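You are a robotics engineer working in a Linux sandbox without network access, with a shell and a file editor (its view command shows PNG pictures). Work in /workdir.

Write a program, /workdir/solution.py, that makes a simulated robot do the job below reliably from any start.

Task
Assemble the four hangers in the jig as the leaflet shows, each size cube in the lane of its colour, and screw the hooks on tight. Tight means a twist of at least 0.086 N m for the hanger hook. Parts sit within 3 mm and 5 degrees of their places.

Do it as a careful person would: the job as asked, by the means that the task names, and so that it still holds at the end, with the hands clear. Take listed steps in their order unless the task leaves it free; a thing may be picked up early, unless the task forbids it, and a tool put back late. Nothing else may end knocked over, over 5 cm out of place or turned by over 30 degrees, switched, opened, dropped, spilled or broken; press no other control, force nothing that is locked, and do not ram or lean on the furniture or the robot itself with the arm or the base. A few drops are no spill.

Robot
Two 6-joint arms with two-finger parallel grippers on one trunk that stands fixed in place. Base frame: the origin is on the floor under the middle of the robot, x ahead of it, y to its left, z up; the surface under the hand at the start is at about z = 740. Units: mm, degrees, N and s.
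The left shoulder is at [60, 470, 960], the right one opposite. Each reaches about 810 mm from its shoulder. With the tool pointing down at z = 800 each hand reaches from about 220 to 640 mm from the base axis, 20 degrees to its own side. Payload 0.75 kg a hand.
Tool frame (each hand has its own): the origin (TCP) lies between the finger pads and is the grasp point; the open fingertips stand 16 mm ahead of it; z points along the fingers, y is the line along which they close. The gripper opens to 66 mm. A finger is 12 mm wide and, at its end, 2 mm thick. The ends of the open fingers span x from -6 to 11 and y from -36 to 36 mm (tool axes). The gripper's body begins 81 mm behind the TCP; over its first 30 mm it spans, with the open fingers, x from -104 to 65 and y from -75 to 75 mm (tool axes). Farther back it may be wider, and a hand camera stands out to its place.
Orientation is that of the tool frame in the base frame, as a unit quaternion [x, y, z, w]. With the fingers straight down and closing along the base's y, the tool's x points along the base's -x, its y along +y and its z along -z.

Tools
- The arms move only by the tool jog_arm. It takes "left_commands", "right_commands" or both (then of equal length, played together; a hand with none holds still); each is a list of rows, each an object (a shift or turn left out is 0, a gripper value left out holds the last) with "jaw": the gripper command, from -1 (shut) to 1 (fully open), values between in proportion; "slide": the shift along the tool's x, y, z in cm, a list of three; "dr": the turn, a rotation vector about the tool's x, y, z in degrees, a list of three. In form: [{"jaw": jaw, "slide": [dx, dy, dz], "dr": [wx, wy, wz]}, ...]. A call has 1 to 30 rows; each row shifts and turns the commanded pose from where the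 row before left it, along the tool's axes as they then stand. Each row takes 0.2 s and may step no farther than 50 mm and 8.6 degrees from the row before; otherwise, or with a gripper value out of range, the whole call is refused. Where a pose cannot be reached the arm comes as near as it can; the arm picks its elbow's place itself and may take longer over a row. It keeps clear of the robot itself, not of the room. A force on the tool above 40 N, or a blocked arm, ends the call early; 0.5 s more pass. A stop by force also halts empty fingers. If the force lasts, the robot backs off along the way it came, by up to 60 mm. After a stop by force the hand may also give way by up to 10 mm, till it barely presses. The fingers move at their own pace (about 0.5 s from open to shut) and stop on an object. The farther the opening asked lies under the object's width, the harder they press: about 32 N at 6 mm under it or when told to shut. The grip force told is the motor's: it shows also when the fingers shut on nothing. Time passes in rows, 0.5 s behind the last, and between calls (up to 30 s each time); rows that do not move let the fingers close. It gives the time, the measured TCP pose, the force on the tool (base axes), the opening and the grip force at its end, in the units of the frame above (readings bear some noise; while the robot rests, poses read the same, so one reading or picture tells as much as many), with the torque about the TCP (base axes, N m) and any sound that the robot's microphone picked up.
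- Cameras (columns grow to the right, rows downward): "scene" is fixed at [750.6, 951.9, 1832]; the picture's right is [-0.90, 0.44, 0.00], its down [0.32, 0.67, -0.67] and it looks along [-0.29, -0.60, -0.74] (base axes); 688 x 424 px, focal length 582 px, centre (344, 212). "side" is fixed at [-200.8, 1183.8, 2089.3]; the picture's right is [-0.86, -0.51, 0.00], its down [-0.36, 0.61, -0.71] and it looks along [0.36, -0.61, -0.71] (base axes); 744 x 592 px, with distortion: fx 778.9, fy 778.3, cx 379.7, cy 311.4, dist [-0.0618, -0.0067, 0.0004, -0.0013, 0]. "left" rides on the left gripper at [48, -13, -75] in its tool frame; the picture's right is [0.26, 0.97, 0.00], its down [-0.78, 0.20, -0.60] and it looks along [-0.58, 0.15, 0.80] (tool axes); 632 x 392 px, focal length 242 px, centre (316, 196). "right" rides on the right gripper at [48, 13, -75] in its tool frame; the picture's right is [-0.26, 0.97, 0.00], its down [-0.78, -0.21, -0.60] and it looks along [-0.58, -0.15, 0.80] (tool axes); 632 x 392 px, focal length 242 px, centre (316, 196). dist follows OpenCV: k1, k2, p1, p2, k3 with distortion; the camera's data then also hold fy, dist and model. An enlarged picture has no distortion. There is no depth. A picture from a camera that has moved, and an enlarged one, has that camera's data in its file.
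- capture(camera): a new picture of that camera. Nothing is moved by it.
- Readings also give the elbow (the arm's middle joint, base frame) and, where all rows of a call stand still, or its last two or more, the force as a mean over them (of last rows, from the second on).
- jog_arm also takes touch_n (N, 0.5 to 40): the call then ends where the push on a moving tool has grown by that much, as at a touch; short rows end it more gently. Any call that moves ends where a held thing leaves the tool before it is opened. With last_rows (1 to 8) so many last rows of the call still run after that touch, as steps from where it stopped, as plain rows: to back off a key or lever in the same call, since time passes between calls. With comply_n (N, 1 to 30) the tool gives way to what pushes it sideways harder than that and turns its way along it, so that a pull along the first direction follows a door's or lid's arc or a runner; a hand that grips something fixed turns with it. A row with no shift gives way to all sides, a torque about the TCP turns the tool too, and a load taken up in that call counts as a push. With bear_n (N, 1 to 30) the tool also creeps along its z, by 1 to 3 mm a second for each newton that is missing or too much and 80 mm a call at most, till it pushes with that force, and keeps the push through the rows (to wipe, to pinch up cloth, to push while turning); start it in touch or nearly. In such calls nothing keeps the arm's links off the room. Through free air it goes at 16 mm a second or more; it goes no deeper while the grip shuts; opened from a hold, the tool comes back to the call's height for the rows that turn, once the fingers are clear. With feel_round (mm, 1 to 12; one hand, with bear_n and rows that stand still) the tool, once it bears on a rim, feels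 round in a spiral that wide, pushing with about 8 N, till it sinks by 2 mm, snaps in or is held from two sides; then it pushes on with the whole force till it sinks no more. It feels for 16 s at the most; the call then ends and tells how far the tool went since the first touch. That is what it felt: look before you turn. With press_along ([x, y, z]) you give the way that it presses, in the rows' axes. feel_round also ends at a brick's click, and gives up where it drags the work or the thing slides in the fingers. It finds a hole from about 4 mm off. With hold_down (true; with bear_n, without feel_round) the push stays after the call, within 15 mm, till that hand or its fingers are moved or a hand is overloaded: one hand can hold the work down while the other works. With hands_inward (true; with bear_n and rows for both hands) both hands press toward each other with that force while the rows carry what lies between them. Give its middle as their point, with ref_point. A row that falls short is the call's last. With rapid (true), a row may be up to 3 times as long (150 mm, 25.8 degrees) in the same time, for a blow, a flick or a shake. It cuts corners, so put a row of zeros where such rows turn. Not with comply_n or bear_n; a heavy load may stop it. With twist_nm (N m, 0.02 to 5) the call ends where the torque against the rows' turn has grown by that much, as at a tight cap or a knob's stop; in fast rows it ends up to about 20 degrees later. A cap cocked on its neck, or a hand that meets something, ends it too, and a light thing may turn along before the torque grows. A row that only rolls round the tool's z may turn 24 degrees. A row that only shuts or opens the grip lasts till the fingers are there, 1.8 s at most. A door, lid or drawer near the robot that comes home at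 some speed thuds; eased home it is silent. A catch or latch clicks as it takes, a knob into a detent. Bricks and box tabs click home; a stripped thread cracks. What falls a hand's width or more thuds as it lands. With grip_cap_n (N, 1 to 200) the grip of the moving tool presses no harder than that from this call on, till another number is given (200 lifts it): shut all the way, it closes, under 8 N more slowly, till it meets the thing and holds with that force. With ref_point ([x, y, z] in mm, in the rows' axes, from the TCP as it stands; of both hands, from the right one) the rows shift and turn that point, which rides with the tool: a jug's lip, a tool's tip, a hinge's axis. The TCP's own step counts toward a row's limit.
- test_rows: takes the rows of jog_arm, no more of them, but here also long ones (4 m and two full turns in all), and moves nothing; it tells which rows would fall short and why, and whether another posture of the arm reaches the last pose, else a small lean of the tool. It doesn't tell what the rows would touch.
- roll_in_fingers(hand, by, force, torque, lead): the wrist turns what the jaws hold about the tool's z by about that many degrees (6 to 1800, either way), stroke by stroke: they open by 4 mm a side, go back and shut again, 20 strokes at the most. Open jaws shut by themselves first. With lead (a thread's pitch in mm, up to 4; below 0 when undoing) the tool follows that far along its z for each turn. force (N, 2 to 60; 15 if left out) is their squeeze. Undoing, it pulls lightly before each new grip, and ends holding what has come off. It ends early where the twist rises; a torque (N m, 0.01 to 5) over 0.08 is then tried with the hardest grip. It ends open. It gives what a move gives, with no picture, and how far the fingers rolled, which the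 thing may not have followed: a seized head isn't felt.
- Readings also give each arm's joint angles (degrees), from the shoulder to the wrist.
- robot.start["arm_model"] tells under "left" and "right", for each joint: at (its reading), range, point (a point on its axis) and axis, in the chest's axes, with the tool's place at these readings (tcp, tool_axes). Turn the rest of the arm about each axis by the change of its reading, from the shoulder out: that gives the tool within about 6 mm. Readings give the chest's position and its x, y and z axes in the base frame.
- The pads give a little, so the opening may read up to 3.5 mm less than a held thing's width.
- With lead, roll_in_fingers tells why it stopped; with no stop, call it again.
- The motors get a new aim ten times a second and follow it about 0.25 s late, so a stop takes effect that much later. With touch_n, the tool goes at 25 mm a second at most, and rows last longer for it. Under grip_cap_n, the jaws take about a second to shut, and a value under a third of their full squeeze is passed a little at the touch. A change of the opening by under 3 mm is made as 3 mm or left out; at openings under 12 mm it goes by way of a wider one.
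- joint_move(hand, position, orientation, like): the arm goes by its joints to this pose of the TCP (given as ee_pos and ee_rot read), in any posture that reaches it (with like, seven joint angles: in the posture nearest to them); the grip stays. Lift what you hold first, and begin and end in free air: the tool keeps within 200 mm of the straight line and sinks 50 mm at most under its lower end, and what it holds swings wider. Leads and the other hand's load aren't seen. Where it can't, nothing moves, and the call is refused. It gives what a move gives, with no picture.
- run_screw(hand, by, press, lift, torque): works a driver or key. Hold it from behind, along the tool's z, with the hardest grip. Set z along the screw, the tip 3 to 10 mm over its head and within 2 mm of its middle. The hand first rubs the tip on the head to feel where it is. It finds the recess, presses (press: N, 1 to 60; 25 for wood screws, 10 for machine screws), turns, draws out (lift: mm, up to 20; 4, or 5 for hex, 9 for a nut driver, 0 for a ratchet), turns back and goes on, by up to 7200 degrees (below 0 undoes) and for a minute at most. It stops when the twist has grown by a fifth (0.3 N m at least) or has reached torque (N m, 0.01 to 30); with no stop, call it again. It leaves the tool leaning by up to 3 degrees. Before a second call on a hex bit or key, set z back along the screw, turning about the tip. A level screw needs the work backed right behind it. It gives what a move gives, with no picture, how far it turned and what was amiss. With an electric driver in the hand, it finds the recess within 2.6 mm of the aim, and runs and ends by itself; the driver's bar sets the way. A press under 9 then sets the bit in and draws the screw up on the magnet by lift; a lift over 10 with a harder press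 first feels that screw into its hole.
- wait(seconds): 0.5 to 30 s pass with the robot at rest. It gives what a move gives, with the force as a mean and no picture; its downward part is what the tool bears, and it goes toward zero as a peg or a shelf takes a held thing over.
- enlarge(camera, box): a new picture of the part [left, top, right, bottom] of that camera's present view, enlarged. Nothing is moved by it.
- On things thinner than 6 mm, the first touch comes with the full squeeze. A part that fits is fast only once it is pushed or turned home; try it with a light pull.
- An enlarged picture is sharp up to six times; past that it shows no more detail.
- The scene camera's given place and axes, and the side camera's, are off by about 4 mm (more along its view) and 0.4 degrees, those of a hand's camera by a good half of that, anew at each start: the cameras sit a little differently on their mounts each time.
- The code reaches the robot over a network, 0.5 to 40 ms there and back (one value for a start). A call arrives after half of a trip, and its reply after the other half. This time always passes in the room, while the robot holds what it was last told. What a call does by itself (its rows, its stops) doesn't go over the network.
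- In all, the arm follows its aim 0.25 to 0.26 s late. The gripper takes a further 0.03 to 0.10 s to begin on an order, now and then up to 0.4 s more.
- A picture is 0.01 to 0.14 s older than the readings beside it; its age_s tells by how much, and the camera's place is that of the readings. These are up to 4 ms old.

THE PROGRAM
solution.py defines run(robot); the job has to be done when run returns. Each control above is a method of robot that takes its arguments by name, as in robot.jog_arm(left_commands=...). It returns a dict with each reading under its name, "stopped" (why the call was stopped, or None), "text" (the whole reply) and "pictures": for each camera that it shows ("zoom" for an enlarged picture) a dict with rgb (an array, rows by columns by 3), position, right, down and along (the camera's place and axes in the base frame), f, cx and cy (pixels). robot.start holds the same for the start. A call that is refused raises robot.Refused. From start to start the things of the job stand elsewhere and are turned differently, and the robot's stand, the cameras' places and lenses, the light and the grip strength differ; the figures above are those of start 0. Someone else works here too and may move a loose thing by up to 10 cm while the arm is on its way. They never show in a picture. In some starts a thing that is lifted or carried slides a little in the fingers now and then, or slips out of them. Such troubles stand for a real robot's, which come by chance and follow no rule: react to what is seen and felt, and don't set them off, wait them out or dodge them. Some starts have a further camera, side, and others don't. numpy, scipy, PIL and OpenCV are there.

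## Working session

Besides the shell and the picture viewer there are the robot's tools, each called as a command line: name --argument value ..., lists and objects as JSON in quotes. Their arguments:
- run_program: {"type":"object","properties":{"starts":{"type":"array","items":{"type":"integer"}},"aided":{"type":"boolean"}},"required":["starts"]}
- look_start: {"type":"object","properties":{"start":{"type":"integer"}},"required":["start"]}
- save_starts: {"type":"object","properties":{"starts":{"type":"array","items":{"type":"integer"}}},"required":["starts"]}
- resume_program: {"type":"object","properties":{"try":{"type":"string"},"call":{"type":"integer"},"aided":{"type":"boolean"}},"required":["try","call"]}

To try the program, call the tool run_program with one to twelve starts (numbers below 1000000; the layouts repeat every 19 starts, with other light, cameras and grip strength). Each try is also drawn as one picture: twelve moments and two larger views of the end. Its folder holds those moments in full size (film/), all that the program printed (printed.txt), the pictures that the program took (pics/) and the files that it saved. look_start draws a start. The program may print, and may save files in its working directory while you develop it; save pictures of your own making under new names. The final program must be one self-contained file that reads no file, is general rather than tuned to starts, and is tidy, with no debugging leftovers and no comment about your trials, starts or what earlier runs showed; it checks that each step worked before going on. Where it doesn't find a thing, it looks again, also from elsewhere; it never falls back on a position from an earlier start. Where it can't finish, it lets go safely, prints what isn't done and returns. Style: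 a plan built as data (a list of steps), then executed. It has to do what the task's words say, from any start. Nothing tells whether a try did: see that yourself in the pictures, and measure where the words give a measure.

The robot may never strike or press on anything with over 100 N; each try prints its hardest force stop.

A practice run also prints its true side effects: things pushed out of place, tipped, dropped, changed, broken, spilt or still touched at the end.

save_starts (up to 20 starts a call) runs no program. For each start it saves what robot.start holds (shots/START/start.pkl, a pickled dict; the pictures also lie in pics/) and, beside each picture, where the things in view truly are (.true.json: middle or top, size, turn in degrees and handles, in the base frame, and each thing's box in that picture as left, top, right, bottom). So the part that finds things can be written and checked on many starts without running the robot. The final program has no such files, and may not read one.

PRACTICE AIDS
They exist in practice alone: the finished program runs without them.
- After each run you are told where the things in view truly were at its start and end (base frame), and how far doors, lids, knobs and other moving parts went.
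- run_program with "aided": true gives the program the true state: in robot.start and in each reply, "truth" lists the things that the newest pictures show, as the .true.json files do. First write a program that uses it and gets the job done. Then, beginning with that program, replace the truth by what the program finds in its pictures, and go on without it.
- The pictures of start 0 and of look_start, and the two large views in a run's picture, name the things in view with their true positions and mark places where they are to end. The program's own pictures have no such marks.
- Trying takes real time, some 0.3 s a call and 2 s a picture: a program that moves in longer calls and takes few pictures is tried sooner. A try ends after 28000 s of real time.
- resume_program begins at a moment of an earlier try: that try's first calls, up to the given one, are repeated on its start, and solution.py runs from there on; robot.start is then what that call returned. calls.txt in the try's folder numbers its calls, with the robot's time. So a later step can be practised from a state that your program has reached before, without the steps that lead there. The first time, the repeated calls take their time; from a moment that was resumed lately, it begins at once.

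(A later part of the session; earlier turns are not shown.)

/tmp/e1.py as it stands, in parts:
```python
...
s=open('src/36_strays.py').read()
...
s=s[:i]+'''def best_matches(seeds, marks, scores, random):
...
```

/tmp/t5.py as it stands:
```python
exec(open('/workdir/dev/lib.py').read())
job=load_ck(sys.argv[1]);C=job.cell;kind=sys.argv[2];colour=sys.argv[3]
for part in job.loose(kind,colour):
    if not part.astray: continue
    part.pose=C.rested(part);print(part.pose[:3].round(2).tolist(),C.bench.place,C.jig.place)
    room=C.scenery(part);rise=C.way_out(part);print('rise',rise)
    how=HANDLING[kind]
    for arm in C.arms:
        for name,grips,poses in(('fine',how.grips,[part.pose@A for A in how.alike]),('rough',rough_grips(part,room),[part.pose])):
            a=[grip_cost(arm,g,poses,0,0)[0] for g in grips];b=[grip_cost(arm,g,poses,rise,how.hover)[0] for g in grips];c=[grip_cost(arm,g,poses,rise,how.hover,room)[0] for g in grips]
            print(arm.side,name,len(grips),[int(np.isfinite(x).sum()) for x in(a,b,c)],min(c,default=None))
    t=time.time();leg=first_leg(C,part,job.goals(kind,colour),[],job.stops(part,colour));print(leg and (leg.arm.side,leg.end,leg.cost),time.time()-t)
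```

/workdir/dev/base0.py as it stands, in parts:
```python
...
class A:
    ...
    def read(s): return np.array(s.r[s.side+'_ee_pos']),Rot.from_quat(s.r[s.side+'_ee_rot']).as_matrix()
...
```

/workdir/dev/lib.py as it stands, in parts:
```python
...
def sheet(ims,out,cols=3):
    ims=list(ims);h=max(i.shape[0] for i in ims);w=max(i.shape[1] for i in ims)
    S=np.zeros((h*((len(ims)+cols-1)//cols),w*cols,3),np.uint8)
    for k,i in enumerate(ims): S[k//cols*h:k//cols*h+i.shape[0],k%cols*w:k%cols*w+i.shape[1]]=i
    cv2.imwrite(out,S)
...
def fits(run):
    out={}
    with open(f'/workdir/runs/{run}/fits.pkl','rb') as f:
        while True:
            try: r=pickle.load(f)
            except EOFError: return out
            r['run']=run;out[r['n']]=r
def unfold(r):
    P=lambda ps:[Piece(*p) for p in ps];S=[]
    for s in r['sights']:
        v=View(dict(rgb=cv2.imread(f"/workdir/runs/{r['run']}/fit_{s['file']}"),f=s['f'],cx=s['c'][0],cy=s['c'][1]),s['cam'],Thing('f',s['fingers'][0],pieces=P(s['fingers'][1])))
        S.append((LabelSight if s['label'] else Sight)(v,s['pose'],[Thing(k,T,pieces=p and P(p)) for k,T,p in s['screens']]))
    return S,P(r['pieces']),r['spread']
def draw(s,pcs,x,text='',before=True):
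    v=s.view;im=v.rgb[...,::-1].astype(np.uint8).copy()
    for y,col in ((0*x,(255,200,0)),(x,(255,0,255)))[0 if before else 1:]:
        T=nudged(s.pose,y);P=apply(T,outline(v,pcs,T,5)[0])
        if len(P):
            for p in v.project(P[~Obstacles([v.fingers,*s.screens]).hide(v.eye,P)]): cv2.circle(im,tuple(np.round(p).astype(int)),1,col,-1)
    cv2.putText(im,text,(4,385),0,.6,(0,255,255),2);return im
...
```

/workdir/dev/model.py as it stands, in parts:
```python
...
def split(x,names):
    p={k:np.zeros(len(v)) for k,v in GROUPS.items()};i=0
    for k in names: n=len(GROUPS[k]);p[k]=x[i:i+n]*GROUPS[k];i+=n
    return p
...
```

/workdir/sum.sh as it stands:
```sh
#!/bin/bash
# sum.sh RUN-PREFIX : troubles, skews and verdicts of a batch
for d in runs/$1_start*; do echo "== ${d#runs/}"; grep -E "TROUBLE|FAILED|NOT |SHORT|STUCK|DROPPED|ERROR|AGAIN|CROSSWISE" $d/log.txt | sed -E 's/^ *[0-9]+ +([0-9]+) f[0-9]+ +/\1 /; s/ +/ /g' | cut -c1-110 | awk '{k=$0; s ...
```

run_program --starts '[421,422,423,424,425,426,427,428,429,430,431,432]' --aided true

```text
start 421: the program ran to its end; ended at 1874 s after 1184 calls; force stops 0; side effects: none; picture: runs/056_start421/film.png
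truly, at the start (base frame, mm): hanger jig middle [465.0, -20.0, 771.0], turned -90.0 degrees; hanger bar middle [435.0, 283.0, 799.0], turned -90.0 degrees; hanger yoke middle [435.0, -323.0, 781.0], turned -90.0 degrees; red size cube middle [299.0, 451.0, 748.0], turned -131.0 degrees; hanger bar middle [490.0, 283.0, 799.0], turned -90.0 degrees; hanger yoke middle [490.0, -323.0, 781.0], turned -90.0 degrees; yellow size cube middle [356.0, 475.0, 748.0], turned -117.0 degrees; hanger bar middle [545.0, 283.0, 799.0], turned -90.0 degrees; hanger yoke middle [545.0, -323.0, 781.0], turned -90.0 degrees; green size cube middle [287.0, 287.0, 748.0], turned 88.0 degrees; hanger bar middle [600.0, 283.0, 799.0], turned -90.0 degrees; hanger yoke middle [600.0, -323.0, 781.0], turned -90.0 degrees; blue size cube middle [281.0, 396.0, 748.0], turned 84.0 degrees; hanger hook middle [355.0, -225.0, 789.0], turned 0.0 degrees; hanger hook middle [355.0, -293.0, 789.0], turned 0.0 degrees; hanger hook middle [355.0, -361.0, 789.0], turned 0.0 degrees
truly, at the end (base frame, mm): hanger jig middle [465.0, -20.0, 771.0], turned -90.0 degrees; hanger bar middle [360.0, -19.0, 813.0], turned 90.0 degrees; hanger yoke middle [430.0, -19.0, 807.0], turned -90.0 degrees; red size cube middle [360.0, -19.0, 844.0], turned -90.0 degrees; hanger bar middle [430.0, -19.0, 813.0], turned -90.0 degrees; hanger yoke middle [360.0, -19.0, 807.0], turned -90.0 degrees; yellow size cube middle [430.0, -18.0, 844.0], turned -90.0 degrees; hanger bar middle [500.0, -19.0, 813.0], turned -90.0 degrees; hanger yoke middle [570.0, -19.0, 807.0], turned -90.0 degrees; green size cube middle [501.0, -19.0, 844.0], turned -88.0 degrees; hanger bar middle [570.0, -19.0, 813.0], turned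 -90.0 degrees; hanger yoke middle [500.0, -19.0, 807.0], turned -90.0 degrees; blue size cube middle [570.0, -19.0, 844.0], turned -90.0 degrees; hanger hook middle [570.0, -19.0, 889.0], turned -15.0 degrees; hanger hook middle [360.0, -19.0, 889.0], turned -45.0 degrees; hanger hook middle [430.0, -19.0, 889.0], turned -141.0 degrees
END t 1873.7 failed set() MB 312

start 422: the program ran to its end; ended at 2065 s after 1222 calls; force stops 0; side effects: none; picture: runs/056_start422/film.png
truly, at the start (base frame, mm): hanger jig middle [465.0, -20.0, 771.0], turned -90.0 degrees; hanger bar middle [435.0, 283.0, 799.0], turned -90.0 degrees; hanger yoke middle [435.0, -323.0, 781.0], turned -90.0 degrees; red size cube middle [371.0, 465.0, 748.0], turned 127.0 degrees; hanger bar middle [490.0, 283.0, 799.0], turned -90.0 degrees; hanger yoke middle [490.0, -323.0, 781.0], turned -90.0 degrees; yellow size cube middle [379.0, 268.0, 760.0], turned 72.0 degrees; hanger bar middle [545.0, 283.0, 799.0], turned -90.0 degrees; hanger yoke middle [545.0, -323.0, 781.0], turned -90.0 degrees; green size cube middle [404.0, 174.0, 760.0], turned -29.0 degrees; hanger bar middle [600.0, 283.0, 799.0], turned -90.0 degrees; hanger yoke middle [600.0, -323.0, 781.0], turned -90.0 degrees; blue size cube middle [286.0, 239.0, 748.0], turned 41.0 degrees; hanger hook middle [355.0, -225.0, 789.0], turned 0.0 degrees; hanger hook middle [355.0, -293.0, 789.0], turned 0.0 degrees; hanger hook middle [355.0, -361.0, 789.0], turned 0.0 degrees
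truly, at the end (base frame, mm): hanger jig middle [465.0, -20.0, 771.0], turned -90.0 degrees; hanger bar middle [360.0, -20.0, 813.0], turned -90.0 degrees; hanger yoke middle [500.0, -19.0, 807.0], turned -90.0 degrees; red size cube middle [371.0, 465.0, 748.0], turned 127.0 degrees; hanger bar middle [430.0, -19.0, 813.0], turned -90.0 degrees; hanger yoke middle [430.0, -19.0, 807.0], turned -90.0 degrees; yellow size cube middle [430.0, -19.0, 844.0], turned 87.0 degrees; hanger bar middle [500.0, -19.0, 813.0], turned -90.0 degrees; hanger yoke middle [570.0, -20.0, 807.0], turned -90.0 degrees; green size cube middle [501.0, -18.0, 844.0], turned -91.0 degrees; hanger bar middle [570.0, -19.0, 813.0], turned -90.0 degrees; hanger yoke middle [634.0, -311.0, 759.0], turned -95.0 degrees; blue size cube middle [571.0, -19.0, 844.0], turned -1.0 degrees; hanger hook middle [355.0, -225.0, 789.0], turned 0.0 degrees; hanger hook middle [570.0, -19.0, 889.0], turned 1.0 degrees; hanger hook middle [500.0, -19.0, 889.0], turned -29.0 degrees
FAILED yoke_red
END t 2065.2 failed {'red'} MB 402

start 423: the program ran to its end; ended at 1802 s after 1168 calls; force stops 0; side effects: none; picture: runs/056_start423/film.png
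truly, at the start (base frame, mm): hanger jig middle [379.0, -47.0, 771.0], turned 5.0 degrees; hanger bar middle [385.0, 233.0, 799.0], turned -90.0 degrees; hanger yoke middle [385.0, -373.0, 781.0], turned -90.0 degrees; red size cube middle [619.0, 189.0, 748.0], turned -161.0 degrees; hanger bar middle [440.0, 233.0, 799.0], turned -90.0 degrees; hanger yoke middle [440.0, -373.0, 781.0], turned -90.0 degrees; yellow size cube middle [256.0, 364.0, 760.0], turned -108.0 degrees; hanger bar middle [495.0, 233.0, 799.0], turned -90.0 degrees; hanger yoke middle [495.0, -373.0, 781.0], turned -90.0 degrees; green size cube middle [349.0, 184.0, 760.0], turned -86.0 degrees; hanger bar middle [550.0, 233.0, 799.0], turned -90.0 degrees; hanger yoke middle [550.0, -373.0, 781.0], turned -90.0 degrees; blue size cube middle [602.0, 282.0, 748.0], turned 113.0 degrees; hanger hook middle [305.0, -275.0, 789.0], turned 0.0 degrees; hanger hook middle [305.0, -343.0, 789.0], turned 0.0 degrees; hanger hook middle [305.0, -411.0, 789.0], turned 0.0 degrees
truly, at the end (base frame, mm): hanger jig middle [379.0, -47.0, 771.0], turned 5.0 degrees; hanger bar middle [388.0, -152.0, 813.0], turned -176.0 degrees; hanger yoke middle [371.0, 57.0, 807.0], turned -176.0 degrees; red size cube middle [388.0, -152.0, 844.0], turned -178.0 degrees; hanger bar middle [376.0, -12.0, 813.0], turned -176.0 degrees; hanger yoke middle [382.0, -82.0, 807.0], turned -176.0 degrees; yellow size cube middle [382.0, -81.0, 844.0], turned 5.0 degrees; hanger bar middle [382.0, -82.0, 813.0], turned -175.0 degrees; hanger yoke middle [376.0, -12.0, 807.0], turned -176.0 degrees; green size cube middle [375.0, -12.0, 844.0], turned -173.0 degrees; hanger bar middle [370.0, 57.0, 813.0], turned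 -175.0 degrees; hanger yoke middle [387.0, -152.0, 807.0], turned -175.0 degrees; blue size cube middle [370.0, 57.0, 844.0], turned 95.0 degrees; hanger hook middle [376.0, -13.0, 889.0], turned -135.0 degrees; hanger hook middle [381.0, -82.0, 889.0], turned -137.0 degrees; hanger hook middle [387.0, -152.0, 889.0], turned -133.0 degrees
END t 1802.0 failed set() MB 313

start 424: the program ran to its end; ended at 2452 s after 1424 calls; force stops 0; side effects: none; picture: runs/056_start424/film.png
truly, at the start (base frame, mm): hanger jig middle [515.0, 30.0, 771.0], turned -90.0 degrees; hanger bar middle [485.0, 333.0, 799.0], turned -90.0 degrees; hanger yoke middle [485.0, -273.0, 781.0], turned -90.0 degrees; red size cube middle [699.0, 358.0, 748.0], turned -51.0 degrees; hanger bar middle [540.0, 333.0, 799.0], turned -90.0 degrees; hanger yoke middle [540.0, -273.0, 781.0], turned -90.0 degrees; yellow size cube middle [361.0, 262.0, 760.0], turned 76.0 degrees; hanger bar middle [595.0, 333.0, 799.0], turned -90.0 degrees; hanger yoke middle [595.0, -273.0, 781.0], turned -90.0 degrees; green size cube middle [444.0, 405.0, 760.0], turned -109.0 degrees; hanger bar middle [650.0, 333.0, 799.0], turned -90.0 degrees; hanger yoke middle [650.0, -273.0, 781.0], turned -90.0 degrees; blue size cube middle [330.0, 400.0, 748.0], turned 116.0 degrees; hanger hook middle [405.0, -175.0, 789.0], turned 0.0 degrees; hanger hook middle [405.0, -243.0, 789.0], turned 0.0 degrees; hanger hook middle [405.0, -311.0, 789.0], turned 0.0 degrees
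truly, at the end (base frame, mm): hanger jig middle [492.0, 27.0, 771.0], turned -99.0 degrees; hanger bar middle [388.0, 45.0, 813.0], turned -99.0 degrees; hanger yoke middle [595.0, 10.0, 807.0], turned -100.0 degrees; red size cube middle [388.0, 44.0, 844.0], turned -99.0 degrees; hanger bar middle [595.0, 10.0, 813.0], turned -100.0 degrees; hanger yoke middle [457.0, 32.0, 807.0], turned -100.0 degrees; yellow size cube middle [457.0, 33.0, 844.0], turned 81.0 degrees; hanger bar middle [457.0, 32.0, 813.0], turned -100.0 degrees; hanger yoke middle [527.0, 22.0, 807.0], turned -99.0 degrees; green size cube middle [527.0, 22.0, 844.0], turned 169.0 degrees; hanger bar middle [527.0, 22.0, 813.0], turned -99.0 degrees; hanger yoke middle [388.0, 44.0, 807.0], turned -99.0 degrees; blue size cube middle [595.0, 10.0, 844.0], turned 169.0 degrees; hanger hook middle [388.0, 45.0, 889.0], turned 57.0 degrees; hanger hook middle [596.0, 10.0, 889.0], turned 6.0 degrees; hanger hook middle [457.0, 32.0, 889.0], turned -150.0 degrees
END t 2452.4 failed set() MB 264

start 425: the program ran to its end; ended at 1866 s after 1233 calls; force stops 0; side effects: none; picture: runs/056_start425/film.png
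truly, at the start (base frame, mm): hanger jig middle [415.0, -70.0, 771.0], turned -90.0 degrees; hanger bar middle [385.0, 233.0, 799.0], turned -90.0 degrees; hanger yoke middle [385.0, -373.0, 781.0], turned -90.0 degrees; red size cube middle [276.0, 255.0, 760.0], turned -94.0 degrees; hanger bar middle [440.0, 233.0, 799.0], turned -90.0 degrees; hanger yoke middle [440.0, -373.0, 781.0], turned -90.0 degrees; yellow size cube middle [370.0, 386.0, 748.0], turned 120.0 degrees; hanger bar middle [495.0, 233.0, 799.0], turned -90.0 degrees; hanger yoke middle [495.0, -373.0, 781.0], turned -90.0 degrees; green size cube middle [353.0, 234.0, 760.0], turned 39.0 degrees; hanger bar middle [550.0, 233.0, 799.0], turned -90.0 degrees; hanger yoke middle [550.0, -373.0, 781.0], turned -90.0 degrees; blue size cube middle [237.0, 162.0, 748.0], turned 9.0 degrees; hanger hook middle [305.0, -275.0, 789.0], turned 0.0 degrees; hanger hook middle [305.0, -343.0, 789.0], turned 0.0 degrees; hanger hook middle [305.0, -411.0, 789.0], turned 0.0 degrees
truly, at the end (base frame, mm): hanger jig middle [415.0, -70.0, 771.0], turned -90.0 degrees; hanger bar middle [310.0, -70.0, 813.0], turned -90.0 degrees; hanger yoke middle [450.0, -70.0, 807.0], turned -90.0 degrees; red size cube middle [310.0, -71.0, 844.0], turned 0.0 degrees; hanger bar middle [380.0, -70.0, 813.0], turned -90.0 degrees; hanger yoke middle [310.0, -70.0, 807.0], turned -90.0 degrees; yellow size cube middle [380.0, -70.0, 844.0], turned 90.0 degrees; hanger bar middle [450.0, -70.0, 813.0], turned -90.0 degrees; hanger yoke middle [380.0, -70.0, 807.0], turned -90.0 degrees; green size cube middle [451.0, -69.0, 844.0], turned -91.0 degrees; hanger bar middle [520.0, -70.0, 813.0], turned -90.0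 degrees; hanger yoke middle [520.0, -70.0, 807.0], turned -90.0 degrees; blue size cube middle [521.0, -70.0, 844.0], turned -89.0 degrees; hanger hook middle [450.0, -70.0, 889.0], turned -141.0 degrees; hanger hook middle [380.0, -70.0, 889.0], turned -125.0 degrees; hanger hook middle [520.0, -70.0, 889.0], turned -136.0 degrees
END t 1865.8 failed set() MB 323

start 426: the program ran to its end; ended at 1857 s after 1102 calls; force stops 0; side effects: none; picture: runs/056_start426/film.png
truly, at the start (base frame, mm): hanger jig middle [415.0, -20.0, 771.0], turned -90.0 degrees; hanger bar middle [385.0, 283.0, 799.0], turned -90.0 degrees; hanger yoke middle [385.0, -323.0, 781.0], turned -90.0 degrees; red size cube middle [308.0, 448.0, 748.0], turned 65.0 degrees; hanger bar middle [440.0, 283.0, 799.0], turned -90.0 degrees; hanger yoke middle [440.0, -323.0, 781.0], turned -90.0 degrees; yellow size cube middle [352.0, 453.0, 748.0], turned -138.0 degrees; hanger bar middle [495.0, 283.0, 799.0], turned -90.0 degrees; hanger yoke middle [495.0, -323.0, 781.0], turned -90.0 degrees; green size cube middle [347.0, 183.0, 760.0], turned -109.0 degrees; hanger bar middle [550.0, 283.0, 799.0], turned -90.0 degrees; hanger yoke middle [550.0, -323.0, 781.0], turned -90.0 degrees; blue size cube middle [268.0, 451.0, 748.0], turned 23.0 degrees; hanger hook middle [305.0, -225.0, 789.0], turned 0.0 degrees; hanger hook middle [305.0, -293.0, 789.0], turned 0.0 degrees; hanger hook middle [305.0, -361.0, 789.0], turned 0.0 degrees
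truly, at the end (base frame, mm): hanger jig middle [416.0, -20.0, 771.0], turned -90.0 degrees; hanger bar middle [311.0, -20.0, 813.0], turned -90.0 degrees; hanger yoke middle [451.0, -20.0, 807.0], turned -90.0 degrees; red size cube middle [308.0, 448.0, 748.0], turned 65.0 degrees; hanger bar middle [381.0, -19.0, 813.0], turned -90.0 degrees; hanger yoke middle [381.0, -19.0, 807.0], turned -90.0 degrees; yellow size cube middle [381.0, -19.0, 844.0], turned -90.0 degrees; hanger bar middle [451.0, -20.0, 813.0], turned -90.0 degrees; hanger yoke middle [366.0, -17.0, 795.0], turned -90.0 degrees; green size cube middle [451.0, -20.0, 844.0], turned 2.0 degrees; hanger bar middle [521.0, -19.0, 813.0], turned -90.0 degrees; hanger yoke middle [521.0, -19.0, 807.0], turned -90.0 degrees; blue size cube middle [521.0, -19.0, 844.0], turned 90.0 degrees; hanger hook middle [451.0, -20.0, 889.0], turned -141.0 degrees; hanger hook middle [381.0, -19.0, 889.0], turned -141.0 degrees; hanger hook middle [521.0, -19.0, 889.0], turned -150.0 degrees
FAILED yoke_red
END t 1856.9 failed {'red'} MB 310

start 427: the program ran to its end; ended at 1591 s after 1083 calls; force stops 0; side effects: none; picture: runs/056_start427/film.png
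truly, at the start (base frame, mm): hanger jig middle [416.0, -103.0, 771.0], turned 97.0 degrees; hanger bar middle [385.0, 183.0, 799.0], turned -90.0 degrees; hanger yoke middle [385.0, -423.0, 781.0], turned -90.0 degrees; red size cube middle [283.0, 182.0, 760.0], turned 127.0 degrees; hanger bar middle [440.0, 183.0, 799.0], turned -90.0 degrees; hanger yoke middle [440.0, -423.0, 781.0], turned -90.0 degrees; yellow size cube middle [265.0, 245.0, 760.0], turned 110.0 degrees; hanger bar middle [495.0, 183.0, 799.0], turned -90.0 degrees; hanger yoke middle [495.0, -423.0, 781.0], turned -90.0 degrees; green size cube middle [310.0, 246.0, 760.0], turned 64.0 degrees; hanger bar middle [550.0, 183.0, 799.0], turned -90.0 degrees; hanger yoke middle [550.0, -423.0, 781.0], turned -90.0 degrees; blue size cube middle [342.0, 310.0, 760.0], turned 0.0 degrees; hanger hook middle [305.0, -325.0, 789.0], turned 0.0 degrees; hanger hook middle [305.0, -393.0, 789.0], turned 0.0 degrees; hanger hook middle [305.0, -461.0, 789.0], turned 0.0 degrees
truly, at the end (base frame, mm): hanger jig middle [416.0, -103.0, 771.0], turned 97.0 degrees; hanger bar middle [312.0, -115.0, 813.0], turned -84.0 degrees; hanger yoke middle [451.0, -99.0, 807.0], turned -84.0 degrees; red size cube middle [521.0, -90.0, 844.0], turned -175.0 degrees; hanger bar middle [381.0, -107.0, 813.0], turned -83.0 degrees; hanger yoke middle [381.0, -107.0, 807.0], turned -84.0 degrees; yellow size cube middle [452.0, -99.0, 844.0], turned -172.0 degrees; hanger bar middle [451.0, -98.0, 813.0], turned -84.0 degrees; hanger yoke middle [312.0, -115.0, 807.0], turned -84.0 degrees; green size cube middle [381.0, -106.0, 844.0], turned 95.0 degrees; hanger bar middle [520.0, -91.0, 813.0], turned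 -84.0 degrees; hanger yoke middle [520.0, -91.0, 807.0], turned -84.0 degrees; blue size cube middle [312.0, -115.0, 844.0], turned 96.0 degrees; hanger hook middle [451.0, -99.0, 889.0], turned -126.0 degrees; hanger hook middle [381.0, -107.0, 889.0], turned -136.0 degrees; hanger hook middle [312.0, -115.0, 889.0], turned -132.0 degrees
END t 1590.6 failed set() MB 314

start 428: the program ran to its end; ended at 1783 s after 1236 calls; force stops 0; side effects: none; picture: runs/056_start428/film.png
truly, at the start (base frame, mm): hanger jig middle [465.0, -20.0, 771.0], turned -90.0 degrees; hanger bar middle [435.0, 283.0, 799.0], turned -90.0 degrees; hanger yoke middle [435.0, -323.0, 781.0], turned -90.0 degrees; red size cube middle [686.0, 261.0, 748.0], turned 39.0 degrees; hanger bar middle [490.0, 283.0, 799.0], turned -90.0 degrees; hanger yoke middle [490.0, -323.0, 781.0], turned -90.0 degrees; yellow size cube middle [384.0, 248.0, 760.0], turned 169.0 degrees; hanger bar middle [545.0, 283.0, 799.0], turned -90.0 degrees; hanger yoke middle [545.0, -323.0, 781.0], turned -90.0 degrees; green size cube middle [347.0, 418.0, 760.0], turned 177.0 degrees; hanger bar middle [600.0, 283.0, 799.0], turned -90.0 degrees; hanger yoke middle [600.0, -323.0, 781.0], turned -90.0 degrees; blue size cube middle [658.0, 354.0, 748.0], turned 120.0 degrees; hanger hook middle [355.0, -225.0, 789.0], turned 0.0 degrees; hanger hook middle [355.0, -293.0, 789.0], turned 0.0 degrees; hanger hook middle [355.0, -361.0, 789.0], turned 0.0 degrees
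truly, at the end (base frame, mm): hanger jig middle [465.0, -20.0, 771.0], turned -90.0 degrees; hanger bar middle [360.0, -19.0, 813.0], turned -90.0 degrees; hanger yoke middle [500.0, -20.0, 807.0], turned -90.0 degrees; red size cube middle [361.0, -19.0, 844.0], turned 89.0 degrees; hanger bar middle [430.0, -19.0, 813.0], turned -90.0 degrees; hanger yoke middle [430.0, -19.0, 807.0], turned -90.0 degrees; yellow size cube middle [431.0, -18.0, 844.0], turned -179.0 degrees; hanger bar middle [500.0, -19.0, 813.0], turned -90.0 degrees; hanger yoke middle [360.0, -19.0, 807.0], turned -90.0 degrees; green size cube middle [501.0, -19.0, 844.0], turned -179.0 degrees; hanger bar middle [570.0, -19.0, 813.0], turned -90.0 degrees; hanger yoke middle [570.0, -19.0, 807.0], turned -90.0 degrees; blue size cube middle [571.0, -19.0, 844.0], turned 2.0 degrees; hanger hook middle [570.0, -19.0, 889.0], turned -5.0 degrees; hanger hook middle [360.0, -19.0, 889.0], turned -49.0 degrees; hanger hook middle [500.0, -19.0, 889.0], turned -140.0 degrees
END t 1783.3 failed set() MB 313

start 429: the program ran to its end; ended at 2415 s after 1439 calls; force stops 0; side effects: none; picture: runs/056_start429/film.png
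truly, at the start (base frame, mm): hanger jig middle [465.0, -20.0, 771.0], turned -90.0 degrees; hanger bar middle [435.0, 283.0, 799.0], turned -90.0 degrees; hanger yoke middle [435.0, -323.0, 781.0], turned -90.0 degrees; red size cube middle [310.0, 180.0, 760.0], turned -45.0 degrees; hanger bar middle [490.0, 283.0, 799.0], turned -90.0 degrees; hanger yoke middle [490.0, -323.0, 781.0], turned -90.0 degrees; yellow size cube middle [329.0, 325.0, 760.0], turned -43.0 degrees; hanger bar middle [545.0, 283.0, 799.0], turned -90.0 degrees; hanger yoke middle [545.0, -323.0, 781.0], turned -90.0 degrees; green size cube middle [372.0, 448.0, 748.0], turned 163.0 degrees; hanger bar middle [600.0, 283.0, 799.0], turned -90.0 degrees; hanger yoke middle [600.0, -323.0, 781.0], turned -90.0 degrees; blue size cube middle [313.0, 279.0, 760.0], turned 8.0 degrees; hanger hook middle [355.0, -225.0, 789.0], turned 0.0 degrees; hanger hook middle [355.0, -293.0, 789.0], turned 0.0 degrees; hanger hook middle [355.0, -361.0, 789.0], turned 0.0 degrees
truly, at the end (base frame, mm): hanger jig middle [465.0, -20.0, 771.0], turned -90.0 degrees; hanger bar middle [360.0, -20.0, 813.0], turned -90.0 degrees; hanger yoke middle [430.0, -20.0, 807.0], turned -90.0 degrees; red size cube middle [151.0, 138.0, 54.0], turned -98.0 degrees; hanger bar middle [430.0, -20.0, 813.0], turned -90.0 degrees; hanger yoke middle [360.0, -19.0, 807.0], turned -90.0 degrees; yellow size cube middle [430.0, -19.0, 844.0], turned 0.0 degrees; hanger bar middle [500.0, -19.0, 813.0], turned -90.0 degrees; hanger yoke middle [500.0, -19.0, 807.0], turned -90.0 degrees; green size cube middle [500.0, -19.0, 844.0], turned -179.0 degrees; hanger bar middle [570.0, -20.0, 813.0], turned -90.0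 degrees; hanger yoke middle [570.0, -20.0, 807.0], turned -90.0 degrees; blue size cube middle [571.0, -19.0, 844.0], turned 179.0 degrees; hanger hook middle [570.0, -20.0, 889.0], turned -17.0 degrees; hanger hook middle [355.0, -293.0, 789.0], turned 0.0 degrees; hanger hook middle [500.0, -20.0, 889.0], turned -139.0 degrees
FAILED cube_red
END t 2414.9 failed {'red'} MB 681

start 430: the program ran to its end; ended at 2257 s after 1264 calls; force stops 0; side effects: none; picture: runs/056_start430/film.png
truly, at the start (base frame, mm): hanger jig middle [415.0, 30.0, 771.0], turned -90.0 degrees; hanger bar middle [385.0, 333.0, 799.0], turned -90.0 degrees; hanger yoke middle [385.0, -273.0, 781.0], turned -90.0 degrees; red size cube middle [608.0, 376.0, 748.0], turned -35.0 degrees; hanger bar middle [440.0, 333.0, 799.0], turned -90.0 degrees; hanger yoke middle [440.0, -273.0, 781.0], turned -90.0 degrees; yellow size cube middle [234.0, 322.0, 748.0], turned 94.0 degrees; hanger bar middle [495.0, 333.0, 799.0], turned -90.0 degrees; hanger yoke middle [495.0, -273.0, 781.0], turned -90.0 degrees; green size cube middle [642.0, 305.0, 748.0], turned 90.0 degrees; hanger bar middle [550.0, 333.0, 799.0], turned -90.0 degrees; hanger yoke middle [550.0, -273.0, 781.0], turned -90.0 degrees; blue size cube middle [328.0, 378.0, 760.0], turned -112.0 degrees; hanger hook middle [305.0, -175.0, 789.0], turned 0.0 degrees; hanger hook middle [305.0, -243.0, 789.0], turned 0.0 degrees; hanger hook middle [305.0, -311.0, 789.0], turned 0.0 degrees
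truly, at the end (base frame, mm): hanger jig middle [415.0, 30.0, 771.0], turned -90.0 degrees; hanger bar middle [380.0, 30.0, 813.0], turned -90.0 degrees; hanger yoke middle [520.0, 30.0, 807.0], turned -90.0 degrees; red size cube middle [310.0, 30.0, 844.0], turned -91.0 degrees; hanger bar middle [451.0, 30.0, 813.0], turned -90.0 degrees; hanger yoke middle [380.0, 30.0, 807.0], turned -90.0 degrees; yellow size cube middle [381.0, 30.0, 844.0], turned -178.0 degrees; hanger bar middle [310.0, 30.0, 813.0], turned -90.0 degrees; hanger yoke middle [310.0, 30.0, 807.0], turned -90.0 degrees; green size cube middle [451.0, 30.0, 844.0], turned 90.0 degrees; hanger bar middle [521.0, 30.0, 813.0], turned -90.0 degrees; hanger yoke middle [450.0, 30.0, 807.0], turned -90.0 degrees; blue size cube middle [521.0, 30.0, 844.0], turned -93.0 degrees; hanger hook middle [520.0, 30.0, 889.0], turned -159.0 degrees; hanger hook middle [450.0, 30.0, 889.0], turned -141.0 degrees; hanger hook middle [380.0, 30.0, 889.0], turned -140.0 degrees
FAILED hook_red
END t 2257.1 failed {'red'} MB 307

start 431: the program ran to its end; ended at 1992 s after 1297 calls; force stops 0; side effects: none; picture: runs/056_start431/film.png
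truly, at the start (base frame, mm): hanger jig middle [515.0, -70.0, 771.0], turned -90.0 degrees; hanger bar middle [485.0, 233.0, 799.0], turned -90.0 degrees; hanger yoke middle [485.0, -373.0, 781.0], turned -90.0 degrees; red size cube middle [391.0, 325.0, 760.0], turned -179.0 degrees; hanger bar middle [540.0, 233.0, 799.0], turned -90.0 degrees; hanger yoke middle [540.0, -373.0, 781.0], turned -90.0 degrees; yellow size cube middle [374.0, 188.0, 760.0], turned 113.0 degrees; hanger bar middle [595.0, 233.0, 799.0], turned -90.0 degrees; hanger yoke middle [595.0, -373.0, 781.0], turned -90.0 degrees; green size cube middle [361.0, 338.0, 760.0], turned 83.0 degrees; hanger bar middle [650.0, 233.0, 799.0], turned -90.0 degrees; hanger yoke middle [650.0, -373.0, 781.0], turned -90.0 degrees; blue size cube middle [409.0, 427.0, 748.0], turned -164.0 degrees; hanger hook middle [405.0, -275.0, 789.0], turned 0.0 degrees; hanger hook middle [405.0, -343.0, 789.0], turned 0.0 degrees; hanger hook middle [405.0, -411.0, 789.0], turned 0.0 degrees
truly, at the end (base frame, mm): hanger jig middle [503.0, -74.0, 771.0], turned -95.0 degrees; hanger bar middle [398.0, -65.0, 813.0], turned -95.0 degrees; hanger yoke middle [538.0, -77.0, 807.0], turned -95.0 degrees; red size cube middle [398.0, -65.0, 844.0], turned -94.0 degrees; hanger bar middle [468.0, -71.0, 813.0], turned -95.0 degrees; hanger yoke middle [468.0, -71.0, 807.0], turned -95.0 degrees; yellow size cube middle [469.0, -72.0, 844.0], turned 173.0 degrees; hanger bar middle [538.0, -77.0, 813.0], turned -95.0 degrees; hanger yoke middle [608.0, -82.0, 807.0], turned -95.0 degrees; green size cube middle [538.0, -76.0, 844.0], turned 87.0 degrees; hanger bar middle [608.0, -82.0, 813.0], turned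 -95.0 degrees; hanger yoke middle [398.0, -66.0, 807.0], turned -95.0 degrees; blue size cube middle [608.0, -82.0, 844.0], turned 174.0 degrees; hanger hook middle [468.0, -71.0, 889.0], turned -35.0 degrees; hanger hook middle [538.0, -76.0, 889.0], turned 164.0 degrees; hanger hook middle [399.0, -65.0, 889.0], turned -50.0 degrees
END t 1991.8 failed set() MB 319

start 432: the program ran to its end; ended at 2240 s after 1227 calls; force stops 0; side effects: none; picture: runs/056_start432/film.png
truly, at the start (base frame, mm): hanger jig middle [426.0, -94.0, 771.0], turned 90.0 degrees; hanger bar middle [385.0, 183.0, 799.0], turned -90.0 degrees; hanger yoke middle [385.0, -423.0, 781.0], turned -90.0 degrees; red size cube middle [264.0, 369.0, 748.0], turned -176.0 degrees; hanger bar middle [440.0, 183.0, 799.0], turned -90.0 degrees; hanger yoke middle [440.0, -423.0, 781.0], turned -90.0 degrees; yellow size cube middle [338.0, 335.0, 748.0], turned -160.0 degrees; hanger bar middle [495.0, 183.0, 799.0], turned -90.0 degrees; hanger yoke middle [495.0, -423.0, 781.0], turned -90.0 degrees; green size cube middle [236.0, 163.0, 748.0], turned 30.0 degrees; hanger bar middle [550.0, 183.0, 799.0], turned -90.0 degrees; hanger yoke middle [550.0, -423.0, 781.0], turned -90.0 degrees; blue size cube middle [604.0, 254.0, 748.0], turned -112.0 degrees; hanger hook middle [305.0, -325.0, 789.0], turned 0.0 degrees; hanger hook middle [305.0, -393.0, 789.0], turned 0.0 degrees; hanger hook middle [305.0, -461.0, 789.0], turned 0.0 degrees
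truly, at the end (base frame, mm): hanger jig middle [426.0, -94.0, 771.0], turned 90.0 degrees; hanger bar middle [391.0, -94.0, 813.0], turned -90.0 degrees; hanger yoke middle [364.0, -423.0, 766.0], turned -90.0 degrees; red size cube middle [531.0, -93.0, 844.0], turned -178.0 degrees; hanger bar middle [321.0, -95.0, 813.0], turned -90.0 degrees; hanger yoke middle [461.0, -94.0, 807.0], turned -90.0 degrees; yellow size cube middle [461.0, -94.0, 844.0], turned 92.0 degrees; hanger bar middle [461.0, -94.0, 813.0], turned -90.0 degrees; hanger yoke middle [391.0, -94.0, 807.0], turned -90.0 degrees; green size cube middle [392.0, -93.0, 844.0], turned 91.0 degrees; hanger bar middle [532.0, -93.0, 813.0], turned -90.0 degrees; hanger yoke middle [531.0, -93.0, 807.0], turned -90.0 degrees; blue size cube middle [604.0, 254.0, 748.0], turned -112.0 degrees; hanger hook middle [461.0, -94.0, 889.0], turned -141.0 degrees; hanger hook middle [391.0, -94.0, 889.0], turned -136.0 degrees; hanger hook middle [305.0, -461.0, 789.0], turned 0.0 degrees
FAILED yoke_blue
END t 2240.4 failed {'blue'} MB 311
```

```bash
cd /workdir; ./sum.sh 056 1100
```

```text
== 056_start421
220 DROPPED bar [445.63 277.3 835.49]; 220 TROUBLE injected drop; 245 TROUBLE freeing the bar slipped out of the fingers; 373 DROPPED yoke [ 601.38 -327.37 893.06]; 373 TROUBLE injected drop; 398 TROUBLE freeing the yoke slipped out of the fingers; 
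b -0.0/0 g 2.4/2 y -0.1/0 r 1.1/0 
== 056_start422
247 STUCK; 366 DROPPED yoke [ 600.27 -283.56 901.81]; 366 TROUBLE injected drop; 417 TROUBLE freeing the yoke slipped out of the fingers; 479 TROUBLE no grip takes the yoke to its place; 636 FAILED yoke_red; 910 DROPPED hook [ 372.46 -358.22 897.46]; 910 TROUBLE injected drop; 935 TROUBLE freeing the hook slipped out of the fingers; 
b -0.5/-1 g -1.0/-1 y -2.4/-3 
== 056_start423
184 DROPPED bar [438.36 237.08 813.97]; 184 TROUBLE injected drop; 209 TROUBLE freeing the bar slipped out of the fingers; 476 DROPPED cube [622.98 199.62 864.93]; 476 TROUBLE injected drop; 501 TROUBLE freeing the cube slipped out of the fingers; 
b 1.3/0 g 2.3/2 y 0.7/0 r 3.0/3 r -2.1/-3 
== 056_start424
217 STUCK; 556 DROPPED cube [590.82 266.43 804.88]; 556 TROUBLE injected drop; 581 TROUBLE freeing the cube slipped out of the fingers; 651 DROPPED hook [ 406.62 -174.47 871.16]; 651 TROUBLE injected drop; 676 TROUBLE freeing the hook slipped out of the fingers; 803 AGAIN; 1158 TROUBLE no grip takes the hook to its place; 1264 TROUBLE the right arm was stopped: stopped in row 1 (right hand): the held thing left the tool; the comma; 1289 TROUBLE freeing the hook slipped out of the fingers; 
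b -4.3/-5 b -0.5/-2 g -1.0/-2 y 1.2/0 r 0.7/0 
== 056_start425
218 DROPPED bar [396.26 227.8 876.32]; 218 TROUBLE injected drop; 243 TROUBLE freeing the bar slipped out of the fingers; 439 SHORT [ 1.41 0.52 -0.03]; 962 DROPPED hook [ 311.13 -474.78 901.94]; 962 TROUBLE injected drop; 987 TROUBLE freeing the hook slipped out of the fingers; 1051 TROUBLE the hook was not where it had been; 
b 0.9/1 g 0.4/-1 y 0.4/0 r 0.5/0 
== 056_start426
249 STUCK; 324 SHORT [-0.18 2.17 9.06]; 331 SHORT [-0.11 2.66 5.5 ]; 338 SHORT [ 3.09 2.88 15.5 ]; 343 SHORT [0.31 3.22 9.78]; 349 SHORT [-0.06 2.81 8.29]; 443 DROPPED yoke [308.67 -17.46 903.36]; 443 TROUBLE injected drop; 468 TROUBLE freeing the yoke slipped out of the fingers; 493 TROUBLE no grip takes the yoke to its place; 624 FAILED yoke_red; 
b 0.3/0 g 1.9/2 y -0.3/0 
== 056_start427
231 DROPPED bar [391.18 147.01 904.93]; 231 TROUBLE injected drop; 256 TROUBLE freeing the bar slipped out of the fingers; 359 DROPPED yoke [ 391.89 -418.34 877.43]; 359 TROUBLE injected drop; 384 TROUBLE freeing the yoke slipped out of the fingers; 
r -1.3/-2 y 2.2/2 g -1.7/-2 b -0.1/-1 
== 056_start428
127 DROPPED bar [551.24 214.42 902.17]; 127 TROUBLE injected drop; 152 TROUBLE freeing the bar slipped out of the fingers; 254 STUCK; 403 SHORT [1.89 1.5 7.29]; 484 SHORT [0.27 0.36 7.42]; 662 DROPPED cube [689.66 256.71 870.97]; 662 TROUBLE injected drop; 687 TROUBLE freeing the cube slipped out of the fingers; 
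b 1.5/2 g 1.1/1 y 1.2/1 r -0.8/-1 
== 056_start429
381 DROPPED yoke [ 494.22 -316.07 899.81]; 381 TROUBLE injected drop; 406 TROUBLE freeing the yoke slipped out of the fingers; 528 TROUBLE the cube was not where it had been; 604 DROPPED cube [350.96 68.84 882.81]; 604 TROUBLE injected drop; 794 NOT FOUND cube red; 794 TROUBLE freeing the cube slipped out of the fingers; 1009 NOT FOUND cube red; 1009 FAILED cube_red; 1279 TROUBLE the hook has slid in the fingers; 
b -0.2/-1 g 1.0/1 y -0.2/0 
== 056_start430
109 STUCK; 444 DROPPED yoke [ 492.53 -259.03 901.38]; 444 TROUBLE injected drop; 469 TROUBLE freeing the yoke slipped out of the fingers; 786 DROPPED hook [ 338.08 -346.94 850.99]; 786 TROUBLE injected drop; 811 TROUBLE freeing the hook slipped out of the fingers; 1092 TROUBLE no grip takes the hook to its place; 1261 FAILED hook_red; 
b -2.6/-3 g 0.1/0 y 1.7/2 
== 056_start431
244 TROUBLE the bar has slid in the fingers; 488 DROPPED yoke [ 647.22 -369.21 846.18]; 488 TROUBLE injected drop; 513 TROUBLE freeing the yoke slipped out of the fingers; 848 DROPPED hook [ 499.54 -205.86 862.65]; 848 TROUBLE injected drop; 873 TROUBLE freeing the hook slipped out of the fingers; 906 NOT THERE; 1168 TROUBLE the hook lies another way round; 
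b -1.0/-1 g 2.1/2 y -1.9/-2 r 1.7/1 
== 056_start432
377 DROPPED yoke [ 398.63 -404.62 902.28]; 377 TROUBLE injected drop; 402 TROUBLE freeing the yoke slipped out of the fingers; 427 TROUBLE no grip takes the yoke to its place; 558 FAILED yoke_blue; 571 TROUBLE the left arm was stopped: stopped in row 7 (left hand): the held thing left the tool; the commande; 596 TROUBLE freeing the cube slipped out of the fingers; 745 TROUBLE the left arm was stopped: stopped in row 16 (left hand): the held thing left the tool; the command; 770 TROUBLE freeing the cube slipped out of the fingers; 1080 DROPPED hook [ 340.39 -359.41 837.75]; 1080 TROUBLE injected drop; 1105 TROUBLE freeing the hook slipped out of the fingers; 
r 1.4/2 y 1.2/2 g 1.8/1 
```

```bash
cd /workdir; export OMP_NUM_THREADS=1; (for a in "056_start422/ck_yoke_red_t1.pkl yoke red" "056_start426/ck_yoke_red_t1.pkl yoke red"; do echo $a; python3 /tmp/t5.py $a 2>&1 | tail -8; done > /tmp/o1 & for a in "056_start432/ck_yoke_blue_t1.pkl yoke blue" "056_start430/ck_hook_red_t0.pkl hook red" "056_start424/ck_hook_red_t0.pkl hook red"; do echo $a; python3 /tmp/t5.py $a 2>&1 | tail -8; done > /tmp/o2; wait); cat /tmp/o1 /tmp/o2
cat > /tmp/v1.py <<'E'
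exec(open('/workdir/dev/lib.py').read())
ims=[]
for a in sys.argv[1:]:
    run,call=a.split(':');F=fits(run);r=[r for r in F.values() if r['call']<=int(call) and r['who']=='refit' and len(r['sights'])==3][-1]
    S,pcs,sp=unfold(r);ims+=[draw(s,pcs,r['nudge'],f"{run} {r['call']}",False) for s in S]
sheet(ims,'/tmp/s.png',3)
E
python3 /tmp/v1.py 056_start422:417 056_start426:468 056_start432:402 056_start430:811 056_start424:676
```

```text
056_start422/ck_yoke_red_t1.pkl yoke red
[[0.45, -0.07, 0.89, 618.36], [-0.03, -1.0, -0.06, -303.23], [0.89, 0.0, -0.45, 771.19]] [521.87 288.44   0.  ] [471.9  -14.84 766.2 ]
rise 91
left fine 86 [0, 0, 0] inf
left rough 0 [0, 0, 0] None
right fine 86 [0, 0, 0] inf
right rough 0 [0, 0, 0] None
None 8.662627696990967
056_start426/ck_yoke_red_t1.pkl yoke red
[[-1.0, -0.01, 0.01, 362.92], [-0.01, 1.0, -0.0, -13.96], [-0.01, -0.0, -1.0, 824.33]] [461.56 287.65   0.  ] [412.71 -16.02 766.2 ]
rise 100
left fine 86 [0, 0, 0] inf
left rough 0 [0, 0, 0] None
right fine 86 [0, 0, 0] inf
right rough 0 [0, 0, 0] None
None 9.336971044540405
056_start432/ck_yoke_blue_t1.pkl yoke blue
[[0.23, 0.01, -0.97, 399.92], [0.0, -1.0, -0.01, -419.57], [-0.97, -0.0, -0.23, 772.4]] [471.22 186.28   0.  ] [431.76 -90.72 766.2 ]
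rise 25
left fine 86 [0, 0, 0] inf
left rough 0 [0, 0, 0] None
right fine 86 [0, 0, 0] inf
right rough 0 [0, 0, 0] None
None 9.034613132476807
056_start430/ck_hook_red_t0.pkl hook red
[[0.5, -0.14, 0.86, 328.41], [0.84, -0.17, -0.51, -366.7], [0.21, 0.98, 0.04, 758.49]] [469.71 332.83   0.  ] [415.59  29.65 766.2 ]
rise 25
left fine 48 [0, 0, 0] inf
left rough 12 [0, 0, 0] inf
right fine 48 [6, 6, 0] inf
right rough 12 [12, 12, 12] 0.29593654079274945
None 10.817525148391724
056_start424/ck_hook_red_t0.pkl hook red
[[-0.15, -0.05, 0.99, 429.6], [0.98, -0.17, 0.14, -172.6], [0.16, 0.98, 0.07, 758.45]] [567.99 329.44   0.  ] [490.91  23.35 766.2 ]
rise 25
left fine 48 [0, 0, 0] inf
left rough 14 [0, 0, 0] inf
right fine 48 [3, 2, 0] inf
right rough 14 [13, 13, 11] 0.200000328873695
None 11.122787237167358
```

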